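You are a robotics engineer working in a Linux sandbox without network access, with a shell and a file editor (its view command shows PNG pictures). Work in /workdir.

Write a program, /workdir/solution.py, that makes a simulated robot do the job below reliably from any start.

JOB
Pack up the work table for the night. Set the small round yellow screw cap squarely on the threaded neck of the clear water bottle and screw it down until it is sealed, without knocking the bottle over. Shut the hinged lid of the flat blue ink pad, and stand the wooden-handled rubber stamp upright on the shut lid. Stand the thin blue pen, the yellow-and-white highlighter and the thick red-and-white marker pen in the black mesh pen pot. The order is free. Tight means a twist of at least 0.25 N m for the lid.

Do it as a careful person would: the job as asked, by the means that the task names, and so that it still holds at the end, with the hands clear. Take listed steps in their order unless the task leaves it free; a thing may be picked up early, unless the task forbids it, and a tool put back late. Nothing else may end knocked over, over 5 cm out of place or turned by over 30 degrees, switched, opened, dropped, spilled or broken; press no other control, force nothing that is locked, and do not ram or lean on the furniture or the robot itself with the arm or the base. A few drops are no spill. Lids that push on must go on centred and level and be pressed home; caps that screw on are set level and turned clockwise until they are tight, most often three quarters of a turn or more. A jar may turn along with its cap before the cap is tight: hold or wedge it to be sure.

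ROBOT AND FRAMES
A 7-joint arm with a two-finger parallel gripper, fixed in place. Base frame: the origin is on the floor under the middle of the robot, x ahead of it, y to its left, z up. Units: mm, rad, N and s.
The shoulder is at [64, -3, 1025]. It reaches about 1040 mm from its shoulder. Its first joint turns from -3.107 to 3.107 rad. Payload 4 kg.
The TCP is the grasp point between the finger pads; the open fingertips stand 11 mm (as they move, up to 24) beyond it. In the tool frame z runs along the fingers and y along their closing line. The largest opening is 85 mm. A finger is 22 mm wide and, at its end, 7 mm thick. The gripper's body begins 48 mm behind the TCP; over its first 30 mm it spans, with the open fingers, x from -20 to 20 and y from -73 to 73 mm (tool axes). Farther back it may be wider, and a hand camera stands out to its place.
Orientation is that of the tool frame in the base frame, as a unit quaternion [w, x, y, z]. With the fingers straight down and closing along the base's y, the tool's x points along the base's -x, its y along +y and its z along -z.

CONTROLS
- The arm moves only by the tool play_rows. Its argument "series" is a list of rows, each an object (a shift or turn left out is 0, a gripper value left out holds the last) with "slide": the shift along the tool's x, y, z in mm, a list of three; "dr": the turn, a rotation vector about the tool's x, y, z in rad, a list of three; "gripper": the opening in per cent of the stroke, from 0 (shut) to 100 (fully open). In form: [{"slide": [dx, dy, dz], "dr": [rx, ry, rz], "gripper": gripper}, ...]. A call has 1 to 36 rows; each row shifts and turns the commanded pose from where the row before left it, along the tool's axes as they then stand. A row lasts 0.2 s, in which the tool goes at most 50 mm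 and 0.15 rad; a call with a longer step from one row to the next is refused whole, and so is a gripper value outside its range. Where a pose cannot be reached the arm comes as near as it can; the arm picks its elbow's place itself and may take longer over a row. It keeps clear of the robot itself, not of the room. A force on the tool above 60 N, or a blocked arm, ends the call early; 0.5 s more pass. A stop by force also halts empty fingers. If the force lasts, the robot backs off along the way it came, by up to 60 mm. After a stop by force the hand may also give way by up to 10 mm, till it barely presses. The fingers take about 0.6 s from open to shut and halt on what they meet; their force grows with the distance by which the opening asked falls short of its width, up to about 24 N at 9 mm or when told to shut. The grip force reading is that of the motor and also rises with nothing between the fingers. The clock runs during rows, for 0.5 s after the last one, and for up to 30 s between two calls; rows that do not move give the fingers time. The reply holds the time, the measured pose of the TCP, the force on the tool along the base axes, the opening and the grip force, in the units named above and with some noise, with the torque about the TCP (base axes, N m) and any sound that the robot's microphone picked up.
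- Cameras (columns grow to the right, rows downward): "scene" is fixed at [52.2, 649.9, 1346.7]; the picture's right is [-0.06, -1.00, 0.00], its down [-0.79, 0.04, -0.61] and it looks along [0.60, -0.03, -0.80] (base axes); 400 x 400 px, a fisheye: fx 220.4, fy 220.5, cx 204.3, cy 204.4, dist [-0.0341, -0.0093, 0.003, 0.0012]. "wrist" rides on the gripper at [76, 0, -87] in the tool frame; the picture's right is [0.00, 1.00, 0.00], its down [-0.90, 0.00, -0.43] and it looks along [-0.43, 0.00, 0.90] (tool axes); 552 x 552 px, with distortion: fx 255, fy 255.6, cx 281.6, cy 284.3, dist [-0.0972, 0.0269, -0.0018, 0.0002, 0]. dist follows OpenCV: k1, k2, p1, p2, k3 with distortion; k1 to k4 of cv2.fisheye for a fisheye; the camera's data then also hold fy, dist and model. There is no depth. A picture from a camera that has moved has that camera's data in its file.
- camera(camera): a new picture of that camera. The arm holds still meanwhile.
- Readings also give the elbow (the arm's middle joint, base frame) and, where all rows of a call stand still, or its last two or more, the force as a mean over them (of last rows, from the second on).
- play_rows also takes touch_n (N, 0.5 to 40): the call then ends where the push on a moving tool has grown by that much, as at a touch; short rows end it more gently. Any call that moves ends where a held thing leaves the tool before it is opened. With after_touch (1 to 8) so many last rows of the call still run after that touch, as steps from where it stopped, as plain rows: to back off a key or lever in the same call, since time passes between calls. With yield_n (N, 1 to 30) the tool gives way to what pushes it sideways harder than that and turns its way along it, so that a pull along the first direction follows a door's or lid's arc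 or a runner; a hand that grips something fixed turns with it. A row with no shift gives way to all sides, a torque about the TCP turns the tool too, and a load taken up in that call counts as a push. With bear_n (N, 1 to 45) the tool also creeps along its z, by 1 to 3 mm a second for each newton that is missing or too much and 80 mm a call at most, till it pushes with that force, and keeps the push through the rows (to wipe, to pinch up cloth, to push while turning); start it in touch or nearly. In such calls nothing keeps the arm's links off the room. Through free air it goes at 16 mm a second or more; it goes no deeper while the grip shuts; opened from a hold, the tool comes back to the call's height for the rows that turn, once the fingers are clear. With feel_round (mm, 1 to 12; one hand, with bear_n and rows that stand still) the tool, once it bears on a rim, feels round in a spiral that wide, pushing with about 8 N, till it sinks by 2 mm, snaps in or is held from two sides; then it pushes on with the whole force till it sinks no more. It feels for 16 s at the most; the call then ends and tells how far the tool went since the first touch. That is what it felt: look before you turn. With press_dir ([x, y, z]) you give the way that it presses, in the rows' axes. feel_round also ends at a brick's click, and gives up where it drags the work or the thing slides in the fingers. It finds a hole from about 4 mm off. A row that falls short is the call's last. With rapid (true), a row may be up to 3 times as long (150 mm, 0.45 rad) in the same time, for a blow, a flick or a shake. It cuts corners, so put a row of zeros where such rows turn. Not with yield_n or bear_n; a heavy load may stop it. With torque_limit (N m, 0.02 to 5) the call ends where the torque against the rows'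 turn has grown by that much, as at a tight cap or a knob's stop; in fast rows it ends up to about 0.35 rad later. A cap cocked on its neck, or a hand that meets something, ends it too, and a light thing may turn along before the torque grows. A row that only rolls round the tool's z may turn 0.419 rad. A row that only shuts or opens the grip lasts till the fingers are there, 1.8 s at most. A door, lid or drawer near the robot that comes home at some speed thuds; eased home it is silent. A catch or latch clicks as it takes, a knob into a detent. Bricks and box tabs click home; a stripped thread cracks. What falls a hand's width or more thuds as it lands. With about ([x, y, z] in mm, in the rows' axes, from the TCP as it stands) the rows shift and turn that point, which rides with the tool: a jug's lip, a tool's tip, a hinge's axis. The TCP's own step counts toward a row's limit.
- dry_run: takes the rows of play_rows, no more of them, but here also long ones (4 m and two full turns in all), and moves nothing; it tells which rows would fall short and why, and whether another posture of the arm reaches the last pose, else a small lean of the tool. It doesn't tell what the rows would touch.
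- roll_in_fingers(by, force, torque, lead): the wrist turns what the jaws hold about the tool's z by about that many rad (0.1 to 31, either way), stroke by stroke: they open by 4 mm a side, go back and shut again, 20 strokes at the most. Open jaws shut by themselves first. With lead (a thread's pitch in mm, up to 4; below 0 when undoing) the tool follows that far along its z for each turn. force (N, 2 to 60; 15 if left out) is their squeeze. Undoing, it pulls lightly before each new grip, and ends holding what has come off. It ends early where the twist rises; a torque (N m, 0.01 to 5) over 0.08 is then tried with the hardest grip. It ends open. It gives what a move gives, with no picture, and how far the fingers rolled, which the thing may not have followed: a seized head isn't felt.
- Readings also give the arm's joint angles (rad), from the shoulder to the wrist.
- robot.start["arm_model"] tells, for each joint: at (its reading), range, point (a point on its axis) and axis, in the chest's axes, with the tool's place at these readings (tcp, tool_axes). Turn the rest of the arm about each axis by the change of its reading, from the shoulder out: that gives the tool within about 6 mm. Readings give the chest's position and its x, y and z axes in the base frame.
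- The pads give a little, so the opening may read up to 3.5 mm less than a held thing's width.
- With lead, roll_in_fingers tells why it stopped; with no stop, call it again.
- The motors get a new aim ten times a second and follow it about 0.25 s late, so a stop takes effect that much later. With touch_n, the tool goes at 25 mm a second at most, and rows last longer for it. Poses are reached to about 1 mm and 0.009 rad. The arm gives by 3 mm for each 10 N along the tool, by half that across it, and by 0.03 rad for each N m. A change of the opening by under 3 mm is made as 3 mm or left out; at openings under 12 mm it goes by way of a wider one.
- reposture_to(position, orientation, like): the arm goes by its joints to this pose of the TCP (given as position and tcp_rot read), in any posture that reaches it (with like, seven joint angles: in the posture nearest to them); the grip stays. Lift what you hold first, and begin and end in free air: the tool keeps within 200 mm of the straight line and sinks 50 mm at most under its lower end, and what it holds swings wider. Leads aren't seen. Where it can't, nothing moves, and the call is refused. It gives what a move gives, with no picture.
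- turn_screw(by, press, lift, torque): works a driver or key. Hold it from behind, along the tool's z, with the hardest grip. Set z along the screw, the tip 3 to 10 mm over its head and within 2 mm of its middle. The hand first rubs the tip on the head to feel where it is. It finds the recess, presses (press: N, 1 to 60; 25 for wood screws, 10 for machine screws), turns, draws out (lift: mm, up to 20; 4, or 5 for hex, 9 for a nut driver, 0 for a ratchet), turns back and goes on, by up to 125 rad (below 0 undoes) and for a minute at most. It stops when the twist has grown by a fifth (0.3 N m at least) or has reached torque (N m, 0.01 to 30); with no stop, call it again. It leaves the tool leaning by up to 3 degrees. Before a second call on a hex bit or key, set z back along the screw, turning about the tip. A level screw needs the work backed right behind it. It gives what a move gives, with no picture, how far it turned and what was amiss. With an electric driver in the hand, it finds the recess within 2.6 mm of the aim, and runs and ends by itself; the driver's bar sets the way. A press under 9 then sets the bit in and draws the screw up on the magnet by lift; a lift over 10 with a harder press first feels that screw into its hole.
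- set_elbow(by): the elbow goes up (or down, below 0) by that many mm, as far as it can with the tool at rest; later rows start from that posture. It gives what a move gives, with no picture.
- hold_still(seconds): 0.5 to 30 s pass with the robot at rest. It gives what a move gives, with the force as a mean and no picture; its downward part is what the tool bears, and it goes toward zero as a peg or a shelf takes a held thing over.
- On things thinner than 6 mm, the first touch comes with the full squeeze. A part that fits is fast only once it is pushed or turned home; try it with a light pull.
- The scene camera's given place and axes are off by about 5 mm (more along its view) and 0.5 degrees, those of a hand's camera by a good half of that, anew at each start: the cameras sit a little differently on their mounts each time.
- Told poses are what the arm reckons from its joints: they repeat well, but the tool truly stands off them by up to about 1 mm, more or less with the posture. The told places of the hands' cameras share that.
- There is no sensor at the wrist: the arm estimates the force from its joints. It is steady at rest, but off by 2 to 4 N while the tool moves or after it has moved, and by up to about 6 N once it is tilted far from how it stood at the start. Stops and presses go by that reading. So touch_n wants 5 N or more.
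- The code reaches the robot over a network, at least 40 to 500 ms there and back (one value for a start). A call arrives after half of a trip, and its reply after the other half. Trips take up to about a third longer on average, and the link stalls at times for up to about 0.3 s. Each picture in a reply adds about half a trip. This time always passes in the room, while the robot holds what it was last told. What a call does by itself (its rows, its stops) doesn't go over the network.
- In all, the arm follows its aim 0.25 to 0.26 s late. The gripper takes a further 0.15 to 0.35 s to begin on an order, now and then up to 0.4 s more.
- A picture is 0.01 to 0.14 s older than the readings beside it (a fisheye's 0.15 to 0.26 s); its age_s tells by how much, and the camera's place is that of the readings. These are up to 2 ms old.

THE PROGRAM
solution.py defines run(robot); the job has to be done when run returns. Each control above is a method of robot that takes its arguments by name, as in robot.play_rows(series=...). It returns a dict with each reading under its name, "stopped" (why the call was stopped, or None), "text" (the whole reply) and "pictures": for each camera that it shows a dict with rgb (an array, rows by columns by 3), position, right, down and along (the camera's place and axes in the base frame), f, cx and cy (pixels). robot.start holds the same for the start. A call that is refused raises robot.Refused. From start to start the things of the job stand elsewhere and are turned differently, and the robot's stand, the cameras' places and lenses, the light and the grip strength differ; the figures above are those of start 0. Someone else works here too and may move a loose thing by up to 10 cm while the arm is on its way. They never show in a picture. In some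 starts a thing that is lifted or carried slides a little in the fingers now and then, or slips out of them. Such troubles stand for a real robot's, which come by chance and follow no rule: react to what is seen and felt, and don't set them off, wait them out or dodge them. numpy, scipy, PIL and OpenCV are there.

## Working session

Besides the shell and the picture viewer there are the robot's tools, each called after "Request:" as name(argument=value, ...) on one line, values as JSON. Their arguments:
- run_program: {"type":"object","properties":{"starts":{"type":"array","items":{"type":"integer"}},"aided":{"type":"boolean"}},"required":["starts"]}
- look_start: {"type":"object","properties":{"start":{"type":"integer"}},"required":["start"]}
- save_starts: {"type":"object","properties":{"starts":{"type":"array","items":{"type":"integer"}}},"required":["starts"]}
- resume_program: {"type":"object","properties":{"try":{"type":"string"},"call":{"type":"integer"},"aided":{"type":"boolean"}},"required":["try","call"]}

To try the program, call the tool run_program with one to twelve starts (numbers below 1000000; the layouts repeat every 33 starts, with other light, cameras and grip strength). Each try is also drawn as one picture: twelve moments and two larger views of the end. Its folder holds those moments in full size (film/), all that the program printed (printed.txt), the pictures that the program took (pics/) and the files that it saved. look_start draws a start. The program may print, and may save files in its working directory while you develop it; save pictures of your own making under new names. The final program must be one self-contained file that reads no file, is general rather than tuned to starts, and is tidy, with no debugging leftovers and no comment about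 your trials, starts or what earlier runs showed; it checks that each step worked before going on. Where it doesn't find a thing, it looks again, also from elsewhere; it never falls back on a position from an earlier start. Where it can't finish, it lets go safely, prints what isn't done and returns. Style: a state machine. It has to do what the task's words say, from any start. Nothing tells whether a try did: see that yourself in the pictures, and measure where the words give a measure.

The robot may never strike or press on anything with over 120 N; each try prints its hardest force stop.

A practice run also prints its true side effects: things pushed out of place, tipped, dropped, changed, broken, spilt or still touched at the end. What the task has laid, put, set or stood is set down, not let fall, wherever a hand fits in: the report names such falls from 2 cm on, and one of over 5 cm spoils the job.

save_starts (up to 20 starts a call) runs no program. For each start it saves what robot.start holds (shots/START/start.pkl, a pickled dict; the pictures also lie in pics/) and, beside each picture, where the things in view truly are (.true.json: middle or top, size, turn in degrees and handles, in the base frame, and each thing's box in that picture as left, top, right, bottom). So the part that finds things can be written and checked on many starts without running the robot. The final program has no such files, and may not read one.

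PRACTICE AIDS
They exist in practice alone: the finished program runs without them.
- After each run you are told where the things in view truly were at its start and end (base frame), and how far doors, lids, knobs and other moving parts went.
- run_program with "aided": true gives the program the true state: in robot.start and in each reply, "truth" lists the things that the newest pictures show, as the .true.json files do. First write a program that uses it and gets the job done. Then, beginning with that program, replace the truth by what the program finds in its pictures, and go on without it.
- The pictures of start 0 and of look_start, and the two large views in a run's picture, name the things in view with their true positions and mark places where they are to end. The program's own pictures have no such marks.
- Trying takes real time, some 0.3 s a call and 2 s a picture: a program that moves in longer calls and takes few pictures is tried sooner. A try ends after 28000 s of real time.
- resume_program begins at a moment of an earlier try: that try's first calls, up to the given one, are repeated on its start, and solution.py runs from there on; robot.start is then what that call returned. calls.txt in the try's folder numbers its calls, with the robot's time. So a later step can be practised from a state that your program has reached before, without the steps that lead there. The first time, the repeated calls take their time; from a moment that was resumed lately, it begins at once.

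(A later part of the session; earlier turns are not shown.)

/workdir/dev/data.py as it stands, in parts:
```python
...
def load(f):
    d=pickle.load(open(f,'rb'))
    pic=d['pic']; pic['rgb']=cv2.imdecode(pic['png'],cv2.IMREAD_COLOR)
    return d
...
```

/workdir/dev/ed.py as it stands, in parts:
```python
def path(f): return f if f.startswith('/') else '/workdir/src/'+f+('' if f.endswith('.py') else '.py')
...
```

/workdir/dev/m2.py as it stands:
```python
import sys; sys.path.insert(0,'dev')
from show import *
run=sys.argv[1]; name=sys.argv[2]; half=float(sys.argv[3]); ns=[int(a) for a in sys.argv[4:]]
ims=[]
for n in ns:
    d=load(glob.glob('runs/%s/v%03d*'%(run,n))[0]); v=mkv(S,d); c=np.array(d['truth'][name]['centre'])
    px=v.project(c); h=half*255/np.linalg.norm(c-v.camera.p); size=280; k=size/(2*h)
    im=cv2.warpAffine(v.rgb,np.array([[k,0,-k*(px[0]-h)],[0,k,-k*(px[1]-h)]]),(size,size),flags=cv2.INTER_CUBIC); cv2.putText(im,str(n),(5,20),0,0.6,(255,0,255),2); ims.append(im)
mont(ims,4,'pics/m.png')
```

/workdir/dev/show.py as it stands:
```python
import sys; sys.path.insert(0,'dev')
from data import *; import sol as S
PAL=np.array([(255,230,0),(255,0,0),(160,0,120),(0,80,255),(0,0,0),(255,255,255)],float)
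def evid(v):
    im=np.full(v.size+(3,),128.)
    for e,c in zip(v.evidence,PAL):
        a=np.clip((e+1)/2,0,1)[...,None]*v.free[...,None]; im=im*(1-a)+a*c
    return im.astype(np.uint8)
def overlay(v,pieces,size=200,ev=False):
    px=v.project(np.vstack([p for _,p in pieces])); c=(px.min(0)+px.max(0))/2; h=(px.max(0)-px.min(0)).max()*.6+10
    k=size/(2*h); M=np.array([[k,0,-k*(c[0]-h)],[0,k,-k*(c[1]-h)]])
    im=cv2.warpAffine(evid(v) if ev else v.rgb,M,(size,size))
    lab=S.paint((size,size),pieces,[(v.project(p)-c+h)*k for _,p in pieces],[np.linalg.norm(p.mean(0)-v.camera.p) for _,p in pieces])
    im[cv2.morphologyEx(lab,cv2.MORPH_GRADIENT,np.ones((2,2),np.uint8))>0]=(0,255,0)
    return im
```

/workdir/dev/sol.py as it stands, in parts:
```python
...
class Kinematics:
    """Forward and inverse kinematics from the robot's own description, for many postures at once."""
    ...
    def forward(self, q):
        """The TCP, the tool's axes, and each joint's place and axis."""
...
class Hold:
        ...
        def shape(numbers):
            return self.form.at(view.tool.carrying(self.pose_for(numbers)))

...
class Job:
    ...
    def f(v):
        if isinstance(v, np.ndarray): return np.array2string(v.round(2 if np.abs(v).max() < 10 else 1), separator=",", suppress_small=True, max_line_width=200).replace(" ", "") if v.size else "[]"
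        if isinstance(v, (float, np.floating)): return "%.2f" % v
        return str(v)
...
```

View /workdir/pics/m.png

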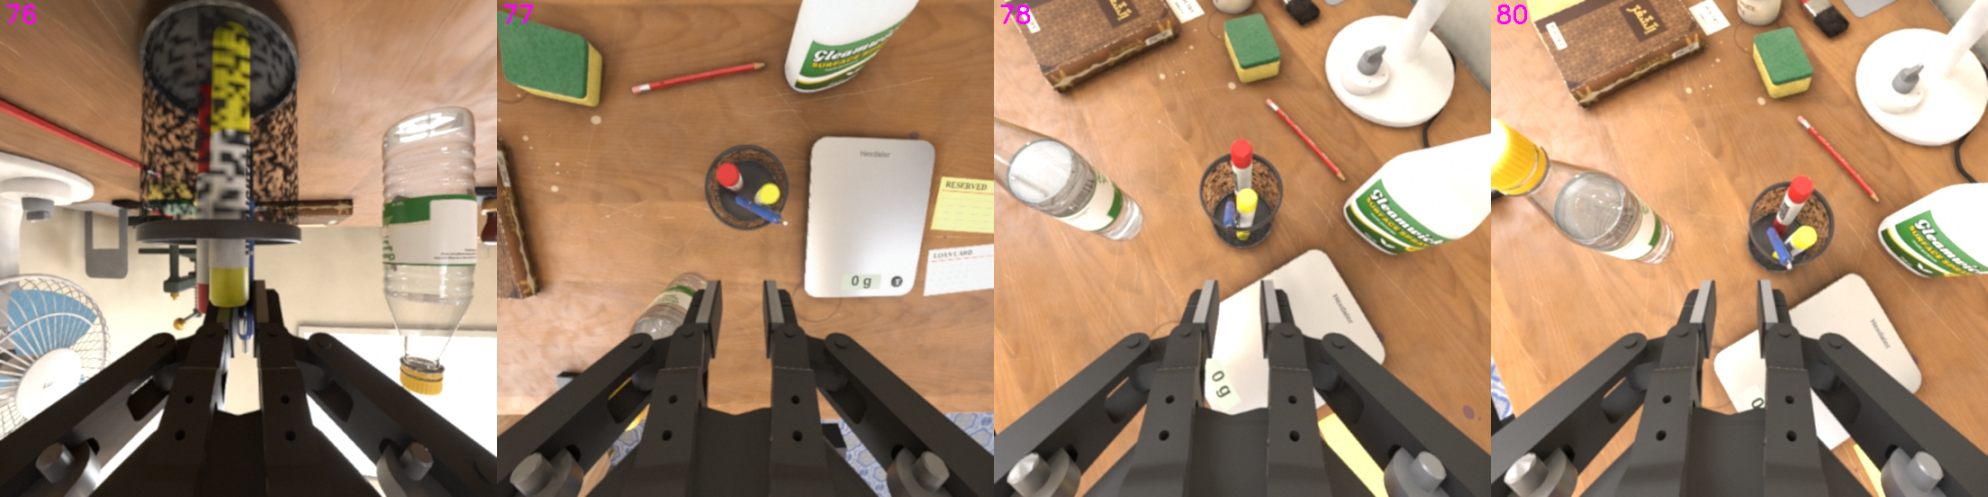

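```bash
cd /workdir && cat > dev/t_ref.py <<'EOF'
import sys; sys.path.insert(0,'dev')
from data import *
import sol as S, re
np.set_printoptions(precision=2,suppress=True,linewidth=200)
for run in sorted(glob.glob('runs/0[34]*_start*')):
    if not os.path.exists(run+'/log.txt'): continue
    n=int(run.split('start')[1]); K=None
    for l in open(run+'/log.txt'):
        if 'refused' not in l: continue
        K=K or S.Kinematics(pickle.load(open('shots/%d/start.pkl'%(n%33),'rb')))
        a,b,p=[np.array(eval(x)) for x in re.findall(r'\[-?[\d.]+,[^\]]*\]',l)[:3]]
        t,R,J,_=K.forward(np.array([a,b]))
        print(run[5:],l.split()[0],'from z',R[0][:,2],'to',b,'z',R[1][:,2],'x',R[1][:,0],'wrist',J[1][5].round(),'elbow',J[1][3].round())
EOF
python3 dev/t_ref.py | cut -c1-220 | awk '!/043_start4/ || NR%2'; grep -n "reposture" runs/043_start4/calls.txt | sed -n 40,44p | cut -c1-300
```

```text
037_start26 [301] from z [ 0.67 -0.37 -0.65] to [-0.01  0.51 -0.01  1.03 -1.38  0.57 -0.83] z [ 0.85  0.53 -0.07] x [ 0.38 -0.7  -0.61] wrist [ 580.   -2. 1402.] elbow [ 265.   -7. 1392.]
037_start26 [301] from z [ 0.67 -0.37 -0.65] to [ 0.22  0.16 -0.1   1.54 -1.8   0.03 -0.19] z [ 0.93  0.34 -0.12] x [ 0.26 -0.87 -0.42] wrist [ 420.  113. 1400.] elbow [ 126.    9. 1440.]
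037_start26 [301] from z [ 0.67 -0.37 -0.65] to [ 0.08  0.51  0.33  1.05 -1.65  0.6  -0.75] z [ 0.92  0.38 -0.02] x [ 0.29 -0.73 -0.62] wrist [ 576.  -47. 1401.] elbow [ 267.   11. 1391.]
037_start26 [301] from z [ 0.67 -0.37 -0.65] to [ 0.1   0.1   0.47  1.53 -1.68  0.7  -0.66] z [0.95 0.32 0.  ] x [ 0.24 -0.7  -0.67] wrist [ 400. -109. 1428.] elbow [ 105.   -2. 1443.]
037_start26 [301] from z [ 0.67 -0.37 -0.65] to [-0.04  0.48 -0.24  1.32 -1.57 -0.01 -0.29] z [ 0.96  0.18 -0.22] x [ 0.09 -0.92 -0.38] wrist [ 553.   53. 1332.] elbow [ 253.  -13. 1399.]
037_start26 [301] from z [ 0.67 -0.37 -0.65] to [-0.22  0.16 -0.31  1.35 -1.51  0.03 -0.4 ] z [0.99 0.11 0.07] x [ 0.13 -0.92 -0.38] wrist [ 434.   12. 1463.] elbow [ 122.  -20. 1441.]
037_start26 [466] from z [ 0.94 -0.29 -0.21] to [-0.15  0.59 -0.16  0.8  -1.17  0.7  -1.59] z [ 0.81  0.59 -0.05] x [ 0.15 -0.3  -0.94] wrist [ 599.  -44. 1434.] elbow [ 290.  -40. 1375.]
037_start26 [466] from z [ 0.94 -0.29 -0.21] to [-0.1   0.09  0.13  1.43 -1.09  0.7  -1.7 ] z [ 0.89  0.38 -0.26] x [-0.12 -0.36 -0.92] wrist [ 405.  -74. 1460.] elbow [  98.   -9. 1444.]
037_start26 [466] from z [ 0.94 -0.29 -0.21] to [-0.29  0.69 -0.58  0.88 -0.86  0.53 -1.66] z [ 0.8  0.6 -0.1] x [ 0.07 -0.26 -0.96] wrist [ 621.  -30. 1380.] elbow [ 312.  -82. 1352.]
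037_start26 [466] from z [ 0.94 -0.29 -0.21] to [-0.21  0.31 -0.46  1.23 -1.54  0.09 -1.28] z [0.95 0.31 0.07] x [ 0.12 -0.16 -0.98] wrist [ 486.   43. 1447.] elbow [ 182.  -32. 1427.]
037_start26 [466] from z [ 0.94 -0.29 -0.21] to [-0.03  0.54  0.15  0.79 -1.52  0.67 -1.47] z [0.86 0.5  0.11] x [ 0.27 -0.25 -0.93] wrist [ 580.  -48. 1461.] elbow [ 277.  -12. 1385.]
037_start26 [466] from z [ 0.94 -0.29 -0.21] to [-0.17  0.35  0.27  1.15 -1.35  1.01 -1.36] z [ 0.83  0.51 -0.22] x [ 0.06 -0.47 -0.88] wrist [ 492. -151. 1445.] elbow [ 203.  -30. 1420.]
039_start26 [204] from z [ 0.69 -0.65 -0.33] to [-0.22  0.66 -0.    0.81  1.79 -0.57  1.39] z [ 0.94  0.33 -0.03] x [-0.01 -0.07 -1.  ] wrist [ 617. -124. 1389.] elbow [ 311.  -62. 1357.]
039_start26 [204] from z [ 0.69 -0.65 -0.33] to [-0.09  0.29  0.05  1.24  1.24 -0.09  1.56] z [ 1.   -0.05  0.07] x [ 0.08  0.31 -0.95] wrist [ 492.  -53. 1441.] elbow [ 180.  -16. 1428.]
039_start26 [204] from z [ 0.69 -0.65 -0.33] to [-0.06  0.61  0.35  0.8   1.55 -0.53  1.26] z [0.98 0.21 0.07] x [ 0.06  0.08 -1.  ] wrist [ 598. -110. 1425.] elbow [ 302.  -20. 1369.]
039_start26 [204] from z [ 0.69 -0.65 -0.33] to [-0.16  0.34  0.12  1.04  1.21 -0.09  1.75] z [ 0.96 -0.17  0.22] x [ 0.24  0.08 -0.97] wrist [ 498. -103. 1481.] elbow [ 198.  -28. 1421.]
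039_start26 [204] from z [ 0.69 -0.65 -0.33] to [-0.14  0.65  0.35  0.72  1.45 -0.65  1.42] z [0.95 0.27 0.12] x [ 0.13 -0.02 -0.99] wrist [ 601. -148. 1427.] elbow [ 313.  -42. 1359.]
039_start26 [204] from z [ 0.69 -0.65 -0.33] to [-0.42  0.08  0.21  1.09  1.61 -0.7   1.73] z [0.96 0.1  0.27] x [ 0.28 -0.42 -0.86] wrist [ 328. -183. 1567.] elbow [  90.  -19. 1444.]
039_start26 [204] from z [ 0.69 -0.65 -0.33] to [-0.25  0.64 -0.    0.71  0.13  1.11 -0.21] z [ 0.58 -0.27 -0.77] x [ 0.69 -0.33  0.64] wrist [ 601. -137. 1431.] elbow [ 302.  -67. 1363.]
039_start26 [211] from z [ 0.85 -0.27 -0.45] to [-0.09  0.67  0.    1.04 -0.54  1.23 -1.88] z [ 0.26  0.46 -0.85] x [-0.43 -0.73 -0.53] wrist [ 630.  -50. 1311.] elbow [ 320.  -29. 1355.]
039_start26 [213] from z [ 0.93 -0.35 -0.16] to [ 0.07  0.53  0.42  0.85  1.51 -0.56  0.89] z [0.95 0.3  0.11] x [-0.03  0.43 -0.9 ] wrist [ 574.  -61. 1455.] elbow [ 275.    9. 1387.]
039_start26 [213] from z [ 0.93 -0.35 -0.16] to [ 0.32  0.03  0.21  0.92  1.42 -0.7   0.72] z [0.49 0.7  0.52] x [-0.14  0.65 -0.75] wrist [ 328.   35. 1628.] elbow [  75.   -1. 1446.]
039_start26 [213] from z [ 0.93 -0.35 -0.16] to [ 0.23  0.72  0.7   1.06 -1.01  1.43 -1.67] z [ 0.27  0.47 -0.84] x [-0.43 -0.72 -0.54] wrist [ 629.  -50. 1313.] elbow [ 335.   57. 1339.]
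039_start26 [217] from z [ 0.68 -0.26 -0.68] to [ 0.23  0.72  0.7   1.06 -1.01  1.43 -1.67] z [ 0.27  0.47 -0.84] x [-0.43 -0.72 -0.54] wrist [ 629.  -50. 1313.] elbow [ 335.   57. 1339.]
039_start26 [219] from z [ 0.68 -0.26 -0.68] to [-0.09  0.67  0.    1.04 -0.54  1.23 -1.88] z [ 0.26  0.46 -0.85] x [-0.43 -0.73 -0.53] wrist [ 630.  -50. 1311.] elbow [ 320.  -29. 1355.]
039_start26 [306] from z [ 0.97 -0.    0.22] to [-0.22  0.54 -0.19  0.68 -1.29  0.75 -1.58] z [0.79 0.6  0.14] x [ 0.32 -0.2  -0.93] wrist [ 562.  -73. 1497.] elbow [ 269.  -52. 1387.]
039_start26 [306] from z [ 0.97 -0.    0.22] to [-0.26  0.18  0.02  1.37 -1.07  0.7  -1.35] z [ 0.9   0.33 -0.3 ] x [-0.02 -0.64 -0.77] wrist [ 435. -105. 1446.] elbow [ 132.  -25. 1439.]
039_start26 [306] from z [ 0.97 -0.    0.22] to [-0.31  0.68 -0.53  0.77 -0.93  0.64 -1.64] z [ 0.79  0.61 -0.04] x [ 0.15 -0.25 -0.96] wrist [ 616.  -63. 1413.] elbow [ 308.  -86. 1354.]
039_start26 [306] from z [ 0.97 -0.    0.22] to [-0.78  0.26 -0.52  1.44 -0.82  0.7  -1.56] z [ 0.84  0.32 -0.45] x [-0.22 -0.55 -0.8 ] wrist [ 434. -153. 1403.] elbow [ 130.  -78. 1432.]
039_start26 [306] from z [ 0.97 -0.    0.22] to [ 0.1   0.75  0.7   0.79 -1.17  1.58 -1.77] z [ 0.34  0.57 -0.75] x [-0.37 -0.65 -0.66] wrist [ 640.  -88. 1373.] elbow [ 349.   22. 1330.]
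039_start26 [306] from z [ 0.97 -0.    0.22] to [-0.14  0.37  0.19  1.46 -1.4   0.7  -1.5 ] z [ 0.87  0.36 -0.34] x [-0.28 -0.21 -0.94] wrist [ 500. -121. 1338.] elbow [ 211.  -27. 1417.]
039_start26 [306] from z [ 0.97 -0.    0.22] to [-0.21  0.61 -0.27  0.84 -0.7  -0.32 -0.5 ] z [ 0.91 -0.24  0.33] x [-0.31 -0.94  0.15] wrist [ 605.  -52. 1415.] elbow [ 293.  -56. 1371.]
039_start26 [306] from z [ 0.97 -0.    0.22] to [-0.5   0.42 -0.26  1.05 -0.23 -0.53 -0.28] z [ 0.73 -0.38  0.57] x [-0.68 -0.36  0.63] wrist [ 509. -165. 1446.] elbow [ 207.  -86. 1410.]
039_start26 [306] from z [ 0.97 -0.    0.22] to [-0.12  0.64  0.01  0.78 -0.44 -0.57 -0.26] z [ 0.72 -0.32  0.61] x [-0.68 -0.49  0.54] wrist [ 618.  -68. 1410.] elbow [ 309.  -35. 1362.]
039_start26 [306] from z [ 0.97 -0.    0.22] to [-0.47 -0.    0.4   1.64 -0.52 -0.7  -0.  ] z [ 0.27 -0.82  0.5 ] x [-0.68  0.21  0.71] wrist [ 267. -242. 1424.] elbow [  60.   -6. 1446.]
039_start26 [306] from z [ 0.97 -0.    0.22] to [-0.04  0.54  0.    1.07 -0.55  1.02 -2.23] z [ 0.51  0.43 -0.75] x [-0.57 -0.48 -0.67] wrist [ 590.  -20. 1374.] elbow [ 276.  -14. 1386.]
039_start26 [306] from z [ 0.97 -0.    0.22] to [-0.12  0.18 -0.12  1.43 -0.91  0.7  -1.76] z [ 0.75  0.52 -0.41] x [-0.15 -0.47 -0.87] wrist [ 448.   -8. 1427.] elbow [ 133.  -14. 1439.]
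039_start26 [312] from z [ 0.97 -0.    0.22] to [-0.19  0.64 -0.18  0.77 -1.21  0.68 -1.53] z [ 0.83  0.56 -0.02] x [ 0.17 -0.29 -0.94] wrist [ 614.  -66. 1416.] elbow [ 305.  -53. 1363.]
039_start26 [312] from z [ 0.97 -0.    0.22] to [-0.45  0.25 -0.12  1.23 -1.19  0.7  -1.34] z [ 0.94  0.31 -0.15] x [ 0.05 -0.55 -0.84] wrist [ 448. -147. 1462.] elbow [ 151.  -50. 1433.]
039_start26 [312] from z [ 0.97 -0.    0.22] to [ 0.1   0.75  0.7   0.79 -1.17  1.58 -1.77] z [ 0.34  0.57 -0.75] x [-0.37 -0.65 -0.66] wrist [ 640.  -88. 1373.] elbow [ 349.   22. 1330.]
039_start26 [312] from z [ 0.97 -0.    0.22] to [-0.14  0.32  0.53  1.49 -1.45  0.87 -1.19] z [ 0.92  0.2  -0.33] x [-0.22 -0.46 -0.86] wrist [ 437. -214. 1362.] elbow [ 193.  -25. 1423.]
039_start26 [312] from z [ 0.97 -0.    0.22] to [-0.31  0.68 -0.53  0.77 -0.93  0.64 -1.64] z [ 0.79  0.61 -0.04] x [ 0.15 -0.25 -0.96] wrist [ 616.  -63. 1413.] elbow [ 308.  -86. 1354.]
039_start26 [312] from z [ 0.97 -0.    0.22] to [-0.29  0.2  -0.33  1.2  -0.94  0.7  -1.78] z [ 0.8   0.56 -0.2 ] x [ 0.04 -0.39 -0.92] wrist [ 445.  -16. 1495.] elbow [ 137.  -29. 1438.]
039_start26 [312] from z [ 0.97 -0.    0.22] to [-0.21  0.61 -0.27  0.84 -0.7  -0.32 -0.5 ] z [ 0.91 -0.24  0.33] x [-0.31 -0.94  0.15] wrist [ 605.  -52. 1415.] elbow [ 293.  -56. 1371.]
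039_start26 [312] from z [ 0.97 -0.    0.22] to [-0.21  0.45 -0.09  1.28 -0.14 -0.57 -0.37] z [ 0.9  -0.21  0.39] x [-0.44 -0.44  0.78] wrist [ 546.  -75. 1355.] elbow [ 237.  -43. 1404.]
039_start26 [312] from z [ 0.97 -0.    0.22] to [-0.04  0.54  0.    1.07 -0.55  1.02 -2.23] z [ 0.51  0.43 -0.75] x [-0.57 -0.48 -0.67] wrist [ 590.  -20. 1374.] elbow [ 276.  -14. 1386.]
039_start26 [312] from z [ 0.97 -0.    0.22] to [-0.08  0.27  0.04  1.38 -1.03  0.7  -1.48] z [ 0.8   0.46 -0.4 ] x [-0.08 -0.58 -0.81] wrist [ 484.  -45. 1406.] elbow [ 172.  -14. 1430.]
039_start26 [312] from z [ 0.97 -0.    0.22] to [-0.12  0.64  0.01  0.78 -0.44 -0.57 -0.26] z [ 0.72 -0.32  0.61] x [-0.68 -0.49  0.54] wrist [ 618.  -68. 1410.] elbow [ 309.  -35. 1362.]
039_start26 [312] from z [ 0.97 -0.    0.22] to [-0.11  0.4   0.41  1.65 -0.29 -0.7   0.05] z [ 0.77 -0.58  0.25] x [-0.24  0.1   0.97] wrist [ 467. -171. 1276.] elbow [ 225.  -24. 1412.]
039_start26 [318] from z [ 0.97 -0.    0.22] to [ 0.02  0.48 -0.18  0.98 -0.77  0.87 -1.74] z [ 0.59  0.69 -0.42] x [ 0.06 -0.56 -0.82] wrist [ 560.   58. 1436.] elbow [ 253.   -2. 1399.]
039_start26 [318] from z [ 0.97 -0.    0.22] to [ 0.05  0.31 -0.1   1.31 -0.98  0.56 -1.62] z [ 0.76  0.57 -0.32] x [ 0.01 -0.5  -0.87] wrist [ 498.   53. 1411.] elbow [ 188.    1. 1426.]
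039_start26 [318] from z [ 0.97 -0.    0.22] to [ 0.02  0.48 -0.18  0.99 -0.77  0.87 -1.74] z [ 0.59  0.69 -0.43] x [ 0.06 -0.57 -0.82] wrist [ 560.   58. 1433.] elbow [ 253.   -2. 1399.]
039_start26 [318] from z [ 0.97 -0.    0.22] to [ 0.09  0.28 -0.11  1.11 -1.    0.6  -1.65] z [ 0.76  0.64 -0.14] x [ 0.2  -0.43 -0.88] wrist [ 478.   70. 1487.] elbow [ 176.    5. 1430.]
039_start26 [318] from z [ 0.97 -0.    0.22] to [ 0.05  0.44 -0.18  1.05 -0.74  0.81 -1.6 ] z [ 0.61  0.67 -0.43] x [ 0.18 -0.65 -0.74] wrist [ 543.   74. 1434.] elbow [ 238.    3. 1406.]
039_start26 [318] from z [ 0.97 -0.    0.22] to [ 0.17  0.05 -0.38  0.94 -1.14  0.55 -1.6 ] z [0.46 0.83 0.3 ] x [ 0.62 -0.07 -0.78] wrist [ 301.  137. 1619.] elbow [  79.   -3. 1445.]
039_start26 [318] from z [ 0.97 -0.    0.22] to [ 0.05  0.44 -0.18  1.05 -0.74  0.81 -1.6 ] z [ 0.61  0.67 -0.43] x [ 0.18 -0.65 -0.74] wrist [ 543.   74. 1434.] elbow [ 238.    3. 1406.]
039_start5 [113] from z [ 0.19 -0.07 -0.98] to [ 1.7   0.37  0.    1.64  0.62  1.28 -1.93] z [ 0.56  0.   -0.83] x [ 0.83 -0.    0.56] wrist [   3.  433. 1283.] elbow [  46.  151. 1417.]
039_start5 [113] from z [ 0.19 -0.07 -0.98] to [ 1.89 -0.06  0.1   1.6   0.51  1.42 -1.85] z [ 0.43  0.28 -0.86] x [ 0.9  -0.09  0.42] wrist [  -2.  284. 1455.] elbow [  73.  -22. 1445.]
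039_start5 [132] from z [ 0.  0. -1.] to [ 1.68  0.38  0.    1.66  0.63  1.25 -1.93] z [ 0.56 -0.   -0.83] x [0.83 0.   0.56] wrist [  11.  434. 1273.] elbow [  48.  156. 1416.]
039_start5 [135] from z [ 0.3   0.23 -0.92] to [ 1.68  0.38  0.    1.66  0.63  1.25 -1.93] z [ 0.56 -0.   -0.83] x [0.83 0.   0.56] wrist [  11.  434. 1273.] elbow [  48.  156. 1416.]
039_start5 [142] from z [-0.   -0.01 -1.  ] to [ 1.68  0.38  0.    1.66  0.63  1.25 -1.93] z [ 0.56 -0.   -0.83] x [0.83 0.   0.56] wrist [  11.  434. 1273.] elbow [  48.  156. 1416.]
039_start5 [145] from z [ 0.29  0.5  -0.82] to [ 1.68  0.38  0.    1.66  0.63  1.25 -1.93] z [ 0.56 -0.   -0.83] x [0.83 0.   0.56] wrist [  11.  434. 1273.] elbow [  48.  156. 1416.]
039_start5 [152] from z [ 0.   -0.01 -1.  ] to [ 1.69  0.38  0.    1.66  0.63  1.25 -1.93] z [ 0.56  0.   -0.83] x [0.83 0.01 0.56] wrist [   7.  433. 1273.] elbow [  47.  156. 1416.]
039_start5 [155] from z [ 0.36  0.47 -0.8 ] to [ 1.69  0.38  0.    1.66  0.63  1.25 -1.93] z [ 0.56  0.   -0.83] x [0.83 0.01 0.56] wrist [   7.  433. 1273.] elbow [  47.  156. 1416.]
039_start5 [162] from z [-0.  0. -1.] to [ 1.69  0.38  0.    1.66  0.63  1.25 -1.93] z [ 0.56  0.   -0.83] x [0.83 0.01 0.56] wrist [   7.  433. 1273.] elbow [  47.  156. 1416.]
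039_start5 [165] from z [ 0.1   0.8  -0.59] to [ 1.69  0.38  0.    1.66  0.63  1.25 -1.93] z [ 0.56  0.   -0.83] x [0.83 0.01 0.56] wrist [   7.  433. 1273.] elbow [  47.  156. 1416.]
039_start5 [172] from z [-0.   -0.01 -1.  ] to [ 1.69  0.38  0.    1.66  0.63  1.25 -1.93] z [ 0.56  0.   -0.83] x [0.83 0.01 0.56] wrist [   7.  433. 1273.] elbow [  47.  156. 1416.]
039_start5 [175] from z [ 0.38  0.37 -0.85] to [ 1.69  0.38  0.    1.66  0.63  1.25 -1.93] z [ 0.56  0.   -0.83] x [0.83 0.01 0.56] wrist [   7.  433. 1273.] elbow [  47.  156. 1416.]
039_start5 [182] from z [-0.  0. -1.] to [ 1.69  0.38  0.    1.66  0.63  1.25 -1.93] z [ 0.56  0.   -0.83] x [0.83 0.01 0.56] wrist [   7.  433. 1273.] elbow [  47.  156. 1416.]
039_start5 [186] from z [ 0.5   0.41 -0.76] to [ 1.69  0.38  0.    1.66  0.63  1.25 -1.93] z [ 0.56  0.   -0.83] x [0.83 0.01 0.56] wrist [   7.  433. 1273.] elbow [  47.  156. 1416.]
039_start5 [192] from z [ 0.  0. -1.] to [ 1.69  0.38  0.    1.66  0.63  1.25 -1.94] z [ 0.56  0.   -0.83] x [ 0.83 -0.    0.56] wrist [   7.  433. 1273.] elbow [  47.  156. 1416.]
039_start5 [192] from z [ 0.  0. -1.] to [ 1.5   0.13 -0.19  1.17  0.39  1.38 -1.66] z [ 0.3   0.47 -0.83] x [ 0.95 -0.07  0.3 ] wrist [  29.  353. 1527.] elbow [  69.   53. 1442.]
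039_start5 [200] from z [ 0.   -0.01 -1.  ] to [ 1.69  0.38  0.    1.66  0.63  1.25 -1.93] z [ 0.56  0.   -0.83] x [0.83 0.01 0.56] wrist [   7.  433. 1273.] elbow [  47.  156. 1416.]
039_start5 [203] from z [ 0.3   0.31 -0.9 ] to [ 1.69  0.38  0.    1.66  0.63  1.25 -1.93] z [ 0.56  0.   -0.83] x [0.83 0.01 0.56] wrist [   7.  433. 1273.] elbow [  47.  156. 1416.]
039_start5 [209] from z [-0.   -0.01 -1.  ] to [ 1.69  0.38  0.    1.66  0.63  1.25 -1.93] z [ 0.56  0.   -0.83] x [0.83 0.01 0.56] wrist [   7.  433. 1273.] elbow [  47.  156. 1416.]
039_start5 [209] from z [-0.   -0.01 -1.  ] to [ 1.77  0.24  0.    1.3   0.4   1.02 -2.  ] z [ 0.22  0.6  -0.77] x [ 0.98 -0.17  0.14] wrist [ -23.  406. 1443.] elbow [  45.   99. 1434.]
039_start5 [217] from z [ 0. -0. -1.] to [ 1.69  0.38  0.    1.66  0.63  1.25 -1.94] z [ 0.56  0.   -0.83] x [ 0.83 -0.    0.56] wrist [   7.  433. 1273.] elbow [  47.  156. 1416.]
039_start5 [220] from z [ 0.43  0.19 -0.88] to [ 1.69  0.38  0.    1.66  0.63  1.25 -1.94] z [ 0.56  0.   -0.83] x [ 0.83 -0.    0.56] wrist [   7.  433. 1273.] elbow [  47.  156. 1416.]
039_start5 [228] from z [-0.   -0.01 -1.  ] to [ 1.69  0.38  0.    1.66  0.63  1.25 -1.94] z [ 0.56  0.   -0.83] x [ 0.83 -0.    0.56] wrist [   7.  433. 1273.] elbow [  47.  156. 1416.]
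039_start5 [228] from z [-0.   -0.01 -1.  ] to [ 1.67  0.36 -0.17  1.33  0.34  1.1  -1.79] z [ 0.15  0.41 -0.9 ] x [0.98 0.09 0.2 ] wrist [ -37.  447. 1384.] elbow [  51.  147. 1419.]
039_start5 [236] from z [-0.   -0.01 -1.  ] to [ 1.69  0.38  0.    1.66  0.63  1.25 -1.93] z [ 0.56  0.   -0.83] x [0.83 0.01 0.56] wrist [   7.  433. 1273.] elbow [  47.  156. 1416.]
039_start5 [239] from z [ 0.15  0.28 -0.95] to [ 1.69  0.38  0.    1.66  0.63  1.25 -1.93] z [ 0.56  0.   -0.83] x [0.83 0.01 0.56] wrist [   7.  433. 1273.] elbow [  47.  156. 1416.]
039_start5 [384] from z [ 0.44  0.71 -0.55] to [ 0.91  0.65  0.24  0.79 -1.7  -0.64 -1.63] z [0.99 0.09 0.12] x [ 0.11  0.14 -0.98] wrist [ 447.  413. 1403.] elbow [ 221.  198. 1359.]
039_start5 [384] from z [ 0.44  0.71 -0.55] to [ 1.08  0.48  0.32  1.08 -1.32 -0.07 -1.88] z [0.74 0.67 0.06] x [ 0.1  -0.02 -0.99] wrist [ 372.  400. 1406.] elbow [ 157.  170. 1397.]
039_start5 [384] from z [ 0.44  0.71 -0.55] to [ 0.89  0.66  0.22  1.05 -0.12  0.97 -0.2 ] z [ 0.36  0.28 -0.89] x [0.79 0.41 0.45] wrist [ 462.  403. 1316.] elbow [ 227.  198. 1356.]
039_start5 [384] from z [ 0.44  0.71 -0.55] to [ 1.17 -0.02  0.53  1.39 -0.02  0.94 -0.05] z [ 0.58  0.46 -0.68] x [0.58 0.35 0.73] wrist [ 307.  181. 1508.] elbow [  64.   -7. 1446.]
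039_start5 [384] from z [ 0.44  0.71 -0.55] to [ 0.78  0.61 -0.13  0.91 -1.48 -0.68 -1.75] z [0.98 0.2  0.05] x [ 0.01  0.21 -0.98] wrist [ 429.  411. 1388.] elbow [ 235.  165. 1370.]
039_start5 [384] from z [ 0.44  0.71 -0.55] to [ 0.74  0.45 -0.08  1.26 -1.39 -0.52 -1.69] z [ 0.95  0.3  -0.05] x [-0.02 -0.09 -1.  ] wrist [ 407.  350. 1361.] elbow [ 198.  119. 1404.]
039_start5 [389] from z [ 0.51  0.82 -0.24] to [ 0.74  0.56  0.13  0.94 -2.05 -0.67 -1.4 ] z [ 0.98  0.02 -0.19] x [-0.19  0.2  -0.96] wrist [ 478.  338. 1404.] elbow [ 229.  147. 1381.]
039_start5 [389] from z [ 0.51  0.82 -0.24] to [ 0.86  0.38  0.11  1.3  -2.   -0.57 -1.4 ] z [ 0.94  0.19 -0.29] x [-0.31  0.04 -0.95] wrist [ 390.  334. 1382.] elbow [ 166.  115. 1415.]
039_start5 [389] from z [ 0.51  0.82 -0.24] to [1.02 0.73 0.7  1.04 0.09 1.28 1.92] z [ 0.42 -0.35 -0.84] x [-0.65  0.54 -0.54] wrist [ 497.  374. 1313.] elbow [ 214.  238. 1336.]
039_start5 [393] from z [ 0.58  0.66 -0.47] to [1.02 0.73 0.7  1.04 0.09 1.28 1.92] z [ 0.42 -0.35 -0.84] x [-0.65  0.54 -0.54] wrist [ 497.  374. 1313.] elbow [ 214.  238. 1336.]
039_start5 [393] from z [ 0.58  0.66 -0.47] to [ 0.41  0.77 -0.7   1.01  1.03  1.58  1.44] z [ 0.41 -0.35 -0.84] x [-0.65  0.54 -0.54] wrist [ 496.  374. 1311.] elbow [ 329.  109. 1330.]
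039_start5 [439] from z [ 0.  0. -1.] to [ 1.69  0.38  0.    1.66  0.63  1.25 -1.94] z [ 0.56  0.   -0.83] x [ 0.83 -0.    0.56] wrist [   7.  433. 1273.] elbow [  47.  156. 1416.]
039_start5 [442] from z [ 0.34  0.24 -0.91] to [ 1.69  0.38  0.    1.66  0.63  1.25 -1.94] z [ 0.56  0.   -0.83] x [ 0.83 -0.    0.56] wrist [   7.  433. 1273.] elbow [  47.  156. 1416.]
039_start5 [449] from z [ 0.  0. -1.] to [ 1.69  0.38  0.    1.66  0.63  1.25 -1.94] z [ 0.56  0.   -0.83] x [ 0.83 -0.    0.56] wrist [   7.  433. 1273.] elbow [  47.  156. 1416.]
039_start5 [452] from z [ 0.41 -0.29 -0.86] to [ 1.69  0.38  0.    1.66  0.63  1.25 -1.94] z [ 0.56  0.   -0.83] x [ 0.83 -0.    0.56] wrist [   7.  433. 1273.] elbow [  47.  156. 1416.]
039_start5 [460] from z [-0.  0. -1.] to [ 1.69  0.38  0.    1.66  0.63  1.25 -1.94] z [ 0.56  0.   -0.83] x [ 0.83 -0.    0.56] wrist [   7.  433. 1273.] elbow [  47.  156. 1416.]
039_start5 [462] from z [-0.08  0.46 -0.88] to [ 1.69  0.38  0.    1.66  0.63  1.25 -1.94] z [ 0.56  0.   -0.83] x [ 0.83 -0.    0.56] wrist [   7.  433. 1273.] elbow [  47.  156. 1416.]
039_start5 [469] from z [-0.   -0.01 -1.  ] to [ 1.68  0.38  0.    1.66  0.63  1.25 -1.94] z [ 0.56 -0.   -0.83] x [ 0.83 -0.01  0.56] wrist [  11.  434. 1273.] elbow [  48.  156. 1416.]
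039_start5 [472] from z [ 0.31 -0.13 -0.94] to [ 1.68  0.38  0.    1.66  0.63  1.25 -1.94] z [ 0.56 -0.   -0.83] x [ 0.83 -0.01  0.56] wrist [  11.  434. 1273.] elbow [  48.  156. 1416.]
039_start5 [479] from z [-0.  0. -1.] to [ 1.68  0.38  0.    1.66  0.63  1.25 -1.94] z [ 0.56 -0.   -0.83] x [ 0.83 -0.01  0.56] wrist [  11.  434. 1273.] elbow [  48.  156. 1416.]
039_start5 [482] from z [ 0.25  0.07 -0.97] to [ 1.68  0.31  0.    1.46  0.6   1.47 -1.78] z [ 0.57 -0.   -0.82] x [ 0.82 -0.01  0.57] wrist [  11.  434. 1363.] elbow [  51.  128. 1426.]
039_start5 [488] from z [-0.   -0.01 -1.  ] to [ 1.68  0.38  0.    1.66  0.63  1.25 -1.94] z [ 0.56 -0.   -0.83] x [ 0.83 -0.01  0.56] wrist [  11.  434. 1273.] elbow [  48.  156. 1416.]
039_start5 [491] from z [ 0.33  0.21 -0.92] to [ 1.68  0.31  0.    1.46  0.6   1.47 -1.78] z [ 0.57 -0.   -0.82] x [ 0.82 -0.01  0.57] wrist [  11.  434. 1363.] elbow [  51.  128. 1426.]
039_start5 [498] from z [ 0.  0. -1.] to [ 1.69  0.38  0.    1.66  0.63  1.25 -1.94] z [ 0.56  0.   -0.83] x [ 0.83 -0.    0.56] wrist [   7.  433. 1273.] elbow [  47.  156. 1416.]
039_start5 [501] from z [ 0.39  0.37 -0.84] to [ 1.69  0.38  0.    1.66  0.63  1.25 -1.94] z [ 0.56  0.   -0.83] x [ 0.83 -0.    0.56] wrist [   7.  433. 1273.] elbow [  47.  156. 1416.]
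039_start5 [510] from z [-0.  0. -1.] to [ 1.68  0.38  0.    1.66  0.63  1.25 -1.94] z [ 0.56 -0.   -0.83] x [ 0.83 -0.01  0.56] wrist [  11.  434. 1273.] elbow [  48.  156. 1416.]
039_start5 [513] from z [ 0.2   0.49 -0.85] to [ 1.68  0.38  0.    1.66  0.63  1.25 -1.94] z [ 0.56 -0.   -0.83] x [ 0.83 -0.01  0.56] wrist [  11.  434. 1273.] elbow [  48.  156. 1416.]
039_start5 [521] from z [ 0.  0. -1.] to [ 1.69  0.38  0.    1.66  0.63  1.25 -1.94] z [ 0.56  0.   -0.83] x [ 0.83 -0.    0.56] wrist [   7.  433. 1273.] elbow [  47.  156. 1416.]
039_start5 [524] from z [ 0.42 -0.16 -0.89] to [ 1.69  0.31  0.    1.46  0.6   1.47 -1.78] z [ 0.57  0.   -0.82] x [0.82 0.   0.57] wrist [   7.  433. 1363.] elbow [  50.  128. 1426.]
039_start5 [530] from z [-0.   -0.01 -1.  ] to [ 1.68  0.38  0.    1.66  0.63  1.25 -1.94] z [ 0.56 -0.   -0.83] x [ 0.83 -0.01  0.56] wrist [  11.  434. 1273.] elbow [  48.  156. 1416.]
039_start5 [530] from z [-0.   -0.01 -1.  ] to [ 1.54  0.19  0.13  0.98  0.25  1.15 -1.62] z [ 0.35  0.67 -0.65] x [ 0.93 -0.28  0.22] wrist [ 104.  367. 1561.] elbow [  68.   80. 1438.]
039_start5 [538] from z [ 0. -0. -1.] to [ 1.68  0.38  0.    1.66  0.63  1.25 -1.94] z [ 0.56 -0.   -0.83] x [ 0.83 -0.01  0.56] wrist [  11.  434. 1273.] elbow [  48.  156. 1416.]
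039_start5 [538] from z [ 0. -0. -1.] to [ 1.6  -0.06 -0.08  1.48  0.36  1.27 -1.8 ] z [ 0.29  0.46 -0.84] x [ 0.96 -0.15  0.25] wrist [  26.  283. 1492.] elbow [  66.  -26. 1445.]
039_start5 [547] from z [ 0. -0. -1.] to [ 1.69  0.38  0.    1.66  0.63  1.25 -1.94] z [ 0.56  0.   -0.83] x [ 0.83 -0.    0.56] wrist [   7.  433. 1273.] elbow [  47.  156. 1416.]
039_start5 [552] from z [ 0.31 -0.06 -0.95] to [ 1.69  0.38  0.    1.66  0.63  1.25 -1.94] z [ 0.56  0.   -0.83] x [ 0.83 -0.    0.56] wrist [   7.  433. 1273.] elbow [  47.  156. 1416.]
039_start5 [558] from z [-0.  0. -1.] to [ 1.69  0.38  0.    1.66  0.63  1.25 -1.94] z [ 0.56  0.   -0.83] x [ 0.83 -0.    0.56] wrist [   7.  433. 1273.] elbow [  47.  156. 1416.]
039_start5 [562] from z [ 0.42  0.28 -0.86] to [ 1.69  0.31  0.    1.46  0.6   1.47 -1.78] z [ 0.57  0.   -0.82] x [0.82 0.   0.57] wrist [   7.  433. 1363.] elbow [  50.  128. 1426.]
039_start5 [578] from z [ 0.  0. -1.] to [ 1.68  0.38  0.    1.66  0.63  1.25 -1.94] z [ 0.56 -0.   -0.83] x [ 0.83 -0.01  0.56] wrist [  11.  434. 1273.] elbow [  48.  156. 1416.]
039_start5 [582] from z [ 0.51  0.43 -0.74] to [ 1.68  0.38  0.    1.66  0.63  1.25 -1.94] z [ 0.56 -0.   -0.83] x [ 0.83 -0.01  0.56] wrist [  11.  434. 1273.] elbow [  48.  156. 1416.]
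039_start5 [600] from z [ 0.  0. -1.] to [ 1.68  0.38  0.    1.66  0.63  1.25 -1.94] z [ 0.56 -0.   -0.83] x [ 0.83 -0.01  0.56] wrist [  11.  434. 1273.] elbow [  48.  156. 1416.]
039_start5 [600] from z [ 0.  0. -1.] to [ 1.53  0.11  0.14  0.94  0.35  1.3  -1.5 ] z [ 0.46  0.61 -0.65] x [ 0.89 -0.28  0.36] wrist [ 107.  316. 1600.] elbow [  67.   47. 1443.]
039_start5 [608] from z [-0.01 -0.01 -1.  ] to [ 1.69  0.38  0.    1.66  0.63  1.25 -1.94] z [ 0.56  0.   -0.83] x [ 0.83 -0.    0.56] wrist [   7.  433. 1273.] elbow [  47.  156. 1416.]
039_start5 [612] from z [-0.    0.47 -0.88] to [ 1.69  0.38  0.    1.66  0.63  1.25 -1.94] z [ 0.56  0.   -0.83] x [ 0.83 -0.    0.56] wrist [   7.  433. 1273.] elbow [  47.  156. 1416.]
041_start2 [263] from z [ 0.2  -0.38 -0.9 ] to [0.54 0.65 0.   0.48 0.43 1.62 2.36] z [ 0.51 -0.18 -0.84] x [-0.79  0.29 -0.54] wrist [ 522.  278. 1494.] elbow [ 281.  126. 1360.]
041_start4 [419] from z [-0.3  -0.08 -0.95] to [-0.22  0.68  0.    0.81 -0.72  1.66 -1.58] z [ 0.12  0.65 -0.75] x [-0.12 -0.74 -0.66] wrist [ 624. -125. 1377.] elbow [ 317.  -63. 1352.]
043_start23 [0] from z [ 0.  0. -1.] to [-0.38 -0.23  0.    1.65 -0.11  1.44  0.38] z [ 0.3  -0.   -0.95] x [0.95 0.   0.3 ] wrist [ 260.  -79. 1482.] elbow [ -31.   31. 1434.]
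043_start23 [3] from z [ 0.13  0.49 -0.86] to [-0.38 -0.23  0.    1.65 -0.11  1.44  0.38] z [ 0.3  -0.   -0.95] x [0.95 0.   0.3 ] wrist [ 260.  -79. 1482.] elbow [ -31.   31. 1434.]
043_start29 [0] from z [ 0. -0. -1.] to [-0.38 -0.23  0.    1.65 -0.11  1.44  0.38] z [ 0.3  -0.   -0.95] x [0.95 0.   0.3 ] wrist [ 260.  -79. 1481.] elbow [ -31.   30. 1434.]
043_start29 [4] from z [ 0.27  0.04 -0.96] to [-0.38 -0.23  0.    1.65 -0.11  1.44  0.38] z [ 0.3  -0.   -0.95] x [0.95 0.   0.3 ] wrist [ 260.  -79. 1481.] elbow [ -31.   30. 1434.]
043_start4 [352] from z [-0.38  0.8  -0.46] to [-0.65  1.4  -0.7   1.38 -1.27  1.58  2.54] z [0.15 0.84 0.52] x [-0.09 -0.51  0.85] wrist [ 587. -153.  882.] elbow [ 386. -256. 1100.]
043_start4 [357] from z [-0.03  1.   -0.06] to [-0.39  1.62 -0.7   0.49 -1.34  1.69  1.99] z [0.14 0.84 0.52] x [-0.09 -0.51  0.85] wrist [ 736. -177.  886.] elbow [ 446. -166. 1008.]
043_start4 [360] from z [-0.09  0.99 -0.14] to [-0.68  1.14 -0.7   1.69 -1.68  1.44  2.83] z [0.43 0.74 0.52] x [-0.26 -0.45  0.86] wrist [ 531. -125.  975.] elbow [ 352. -245. 1204.]
043_start4 [367] from z [-0.47  0.76 -0.44] to [-0.27  0.78 -0.32  0.87 -1.6   1.89  1.7 ] z [-0.28  0.93  0.25] x [-0.08 -0.28  0.96] wrist [ 657.  -87. 1310.] elbow [ 343.  -84. 1325.]
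043_start4 [370] from z [-0.42  0.86 -0.28] to [-0.56  0.86 -0.77  1.05 -1.32  1.64  2.18] z [-0.11  0.94  0.31] x [-0.42 -0.33  0.84] wrist [ 634. -139. 1260.] elbow [ 324. -174. 1303.]
043_start4 [373] from z [-0.51  0.82 -0.26] to [-0.37  0.78 -0.3   1.28 -1.62  1.86  2.31] z [-0.09  0.93  0.37] x [-0.31 -0.38  0.87] wrist [ 616. -120. 1188.] elbow [ 333. -112. 1325.]
043_start4 [377] from z [-0.56  0.83  0.02] to [-0.65  1.4  -0.7   1.38 -1.27  1.58  2.54] z [0.15 0.84 0.52] x [-0.09 -0.51  0.85] wrist [ 587. -153.  882.] elbow [ 386. -256. 1100.]
043_start4 [380] from z [-0.73  0.63 -0.26] to [-0.28  0.86 -0.72  0.96 -1.29  1.79  2.06] z [-0.46  0.85  0.26] x [-0.27 -0.41  0.87] wrist [ 660.    2. 1277.] elbow [ 362.  -94. 1302.]
043_start4 [382] from z [-0.76  0.62  0.18] to [-0.29  0.96 -0.46  0.92 -1.76  1.89  1.92] z [-0.25  0.78  0.57] x [-0.09 -0.61  0.79] wrist [ 692.  -73. 1196.] elbow [ 387. -104. 1268.]
043_start4 [384] from z [-0.59  0.78  0.18] to [-0.68  0.94 -0.7   1.69 -1.79  1.43  2.68] z [0.43 0.74 0.52] x [-0.26 -0.44  0.86] wrist [ 532. -126. 1065.] elbow [ 318. -218. 1276.]
043_start4 [390] from z [-0.22  0.96 -0.17] to [-0.69  0.75 -0.85  1.29 -1.43  1.52  2.34] z [0.01 0.93 0.38] x [-0.48 -0.33  0.81] wrist [ 577. -137. 1267.] elbow [ 274. -186. 1336.]
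043_start4 [394] from z [-0.22  0.96 -0.18] to [-0.35  0.25 -0.25  1.14 -1.88  1.89  2.02] z [-0.26  0.92  0.28] x [-0.6  -0.38  0.7 ] wrist [ 462.  -71. 1492.] elbow [ 155.  -41. 1433.]
126:126 289.2 s reposture_to
127:127 291.6 s reposture_to
139:139 309.4 s reposture_to
141:141 312.6 s reposture_to
143:143 316.4 s reposture_to
```

```bash
cd /workdir && grep -n -B12 -A14 "did not touch" runs/043_start3/log.txt | grep -v "\] go\|== " | cut -c1-160 | grep "find\|pot\|spot\|lowered"; grep -n -B12 -A14 "did not touch" runs/043_start9/log.txt | grep "find\|pot\|spot\|lowered" | cut -c1-160; python3 - <<'EOF'
import sys; sys.path.insert(0,'dev')
from data import *
for run,ns in (('043_start3',(29,31)),('043_start9',(47,49)),('043_start4',(75,76))):
  for n in ns:
    d=pickle.load(open(glob.glob('runs/%s/v%03d*'%(run,n))[0],'rb'))
    print(run,n,d['p'].round(),d['R'][:,2].round(2),{k:(t['centre'],t.get('tilt')) for k,t in d['truth'].items() if k in('pen pot','marker pen','marker pen cap','highlighter','highlighter cap','pen')})
EOF
python3 dev/m2.py 043_start3 "pen pot" 70 24 25 28 29 31 | tail -1; cp pics/m.png pics/a.png; python3 dev/m2.py 043_start9 "pen pot" 70 32 33 46 47 49 | tail -1; python3 -c "
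import cv2,numpy as np
a=cv2.imread('pics/a.png');b=cv2.imread('pics/m.png')
w=max(a.shape[1],b.shape[1]);f=lambda x:np.pad(x,((0,0),(0,w-x.shape[1]),(0,0)))
cv2.imwrite('pics/m.png',np.vstack([f(a),f(b)]))"
```

```text
72-[192] find HIGHLIGHTER 0.91/0.00 [590.8,-89.4] 269   err 0.6,0.8,0.7 tilt 90 v25 
80-[214] find POT 0.69/0.00 [745.7,86.1]    err 1.7,0.1 v28 
82-[217] spot [17.4,-6.3,0.] [0.45,-0.78,-0.44] 19
83-[224] lowered True [0.5,0.6,23.7] [2.3,0.9,1.2]
89-[234] find POT 0.68/0.00 [745.4,85.7]    err 1.4,-0.3 v30 
91-[236] spot [-17.4,-6.3,0.] [0.69,-0.58,-0.42] 20
92-[247] lowered True [0.94,-1.08,-5.24] [0.2,1.8,1.4]
94-[247] confirm pen pot 0.77 0.63 2.14 0.00 v32
97-[266] find POT 0.60/0.00 [739.3,83.1]    err 0.3,0.1 v34 
98-[266] in pot {'marker pen': 1143, 'highlighter': 1059, 'thin pen': 0} 42
125-[325] find THIN_PEN 0.81/0.00 [399.3,151.7] 279   err -0.7,-1.3,0.2 tilt 0 v43 
133-[344] find POT 0.60/0.00 [611.6,142.2]    err 0.6,0.2 v46 
135-[347] spot [11.,19.1,0.] [-0.16,0.9,-0.41] 37
136-[354] lowered True [0.2,-0.6,28.6] [-0.7,1.6,0.3]
142-[364] find POT 0.60/0.00 [611.9,141.9]    err 0.9,-0.1 v48 
144-[367] spot [-3.8,-21.7,0.] [0.16,0.89,-0.42] 38
145-[378] lowered True [-0.01,-0.45,-6.07] [1.,1.8,-0.5]
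147-[378] confirm pen pot 0.76 0.48 2.18 0.00 v50
150-[395] find POT 0.55/0.46 [612.,137.4]    err 1.0,-0.6 v52 
151-[395] in pot {'marker pen': 1013, 'highlighter': 976, 'thin pen': 639} 45
043_start3 29 [ 754.   97. 1053.] [ 0.45 -0.78 -0.43] {'pen': ([444.0, 29.0, 785.0], 0), 'pen pot': ([744.0, 86.0, 829.0], 0), 'highlighter': ([763.0, 79.0, 1006.0], 180), 'marker pen': ([749.0, 105.0, 843.0], 0), 'marker pen cap': ([749.0, 105.0, 896.0], 0), 'highlighter cap': ([763.0, 79.0, 959.0], 180)}
043_start3 31 [ 714.   92. 1052.] [ 0.69 -0.58 -0.44] {'pen': ([444.0, 29.0, 785.0], 0), 'pen pot': ([744.0, 86.0, 829.0], 0), 'highlighter': ([729.0, 79.0, 1006.0], 180), 'marker pen': ([748.0, 106.0, 843.0], 0), 'marker pen cap': ([748.0, 106.0, 896.0], 0), 'highlighter cap': ([728.0, 79.0, 959.0], 180)}
043_start9 47 [ 626.  139. 1053.] [-0.15  0.89 -0.43] {'pen': ([623.0, 161.0, 1011.0], 90), 'pen pot': ([611.0, 142.0, 829.0], 0), 'highlighter': ([593.0, 143.0, 851.0], 180), 'marker pen': ([626.0, 131.0, 859.0], 180), 'marker pen cap': ([626.0, 131.0, 806.0], 180), 'highlighter cap': ([593.0, 143.0, 804.0], 180)}
043_start9 49 [ 604.   96. 1052.] [ 0.16  0.9  -0.41] {'pen': ([610.0, 118.0, 1011.0], 91), 'pen pot': ([611.0, 142.0, 829.0], 0), 'highlighter': ([593.0, 143.0, 851.0], 180), 'marker pen': ([626.0, 131.0, 859.0], 180), 'marker pen cap': ([626.0, 131.0, 806.0], 180), 'highlighter cap': ([593.0, 143.0, 804.0], 180)}
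043_start4 75 [ 708.   96. 1053.] [ 0.15  0.89 -0.44] {'pen': ([711.0, 117.0, 1006.0], 90), 'pen pot': ([721.0, 97.0, 829.0], 0), 'highlighter': ([711.0, 79.0, 851.0], 180), 'marker pen': ([731.0, 111.0, 859.0], 180), 'marker pen cap': ([731.0, 111.0, 806.0], 180), 'highlighter cap': ([711.0, 79.0, 804.0], 180)}
043_start4 76 [708.  91. 917.] [ 0.16  0.9  -0.41] {'pen': ([711.0, 112.0, 871.0], 91), 'pen pot': ([721.0, 97.0, 829.0], 0), 'highlighter': ([712.0, 79.0, 851.0], 180), 'marker pen': ([731.0, 112.0, 859.0], 179), 'marker pen cap': ([731.0, 112.0, 806.0], 179), 'highlighter cap': ([711.0, 79.0, 804.0], 180)}
```

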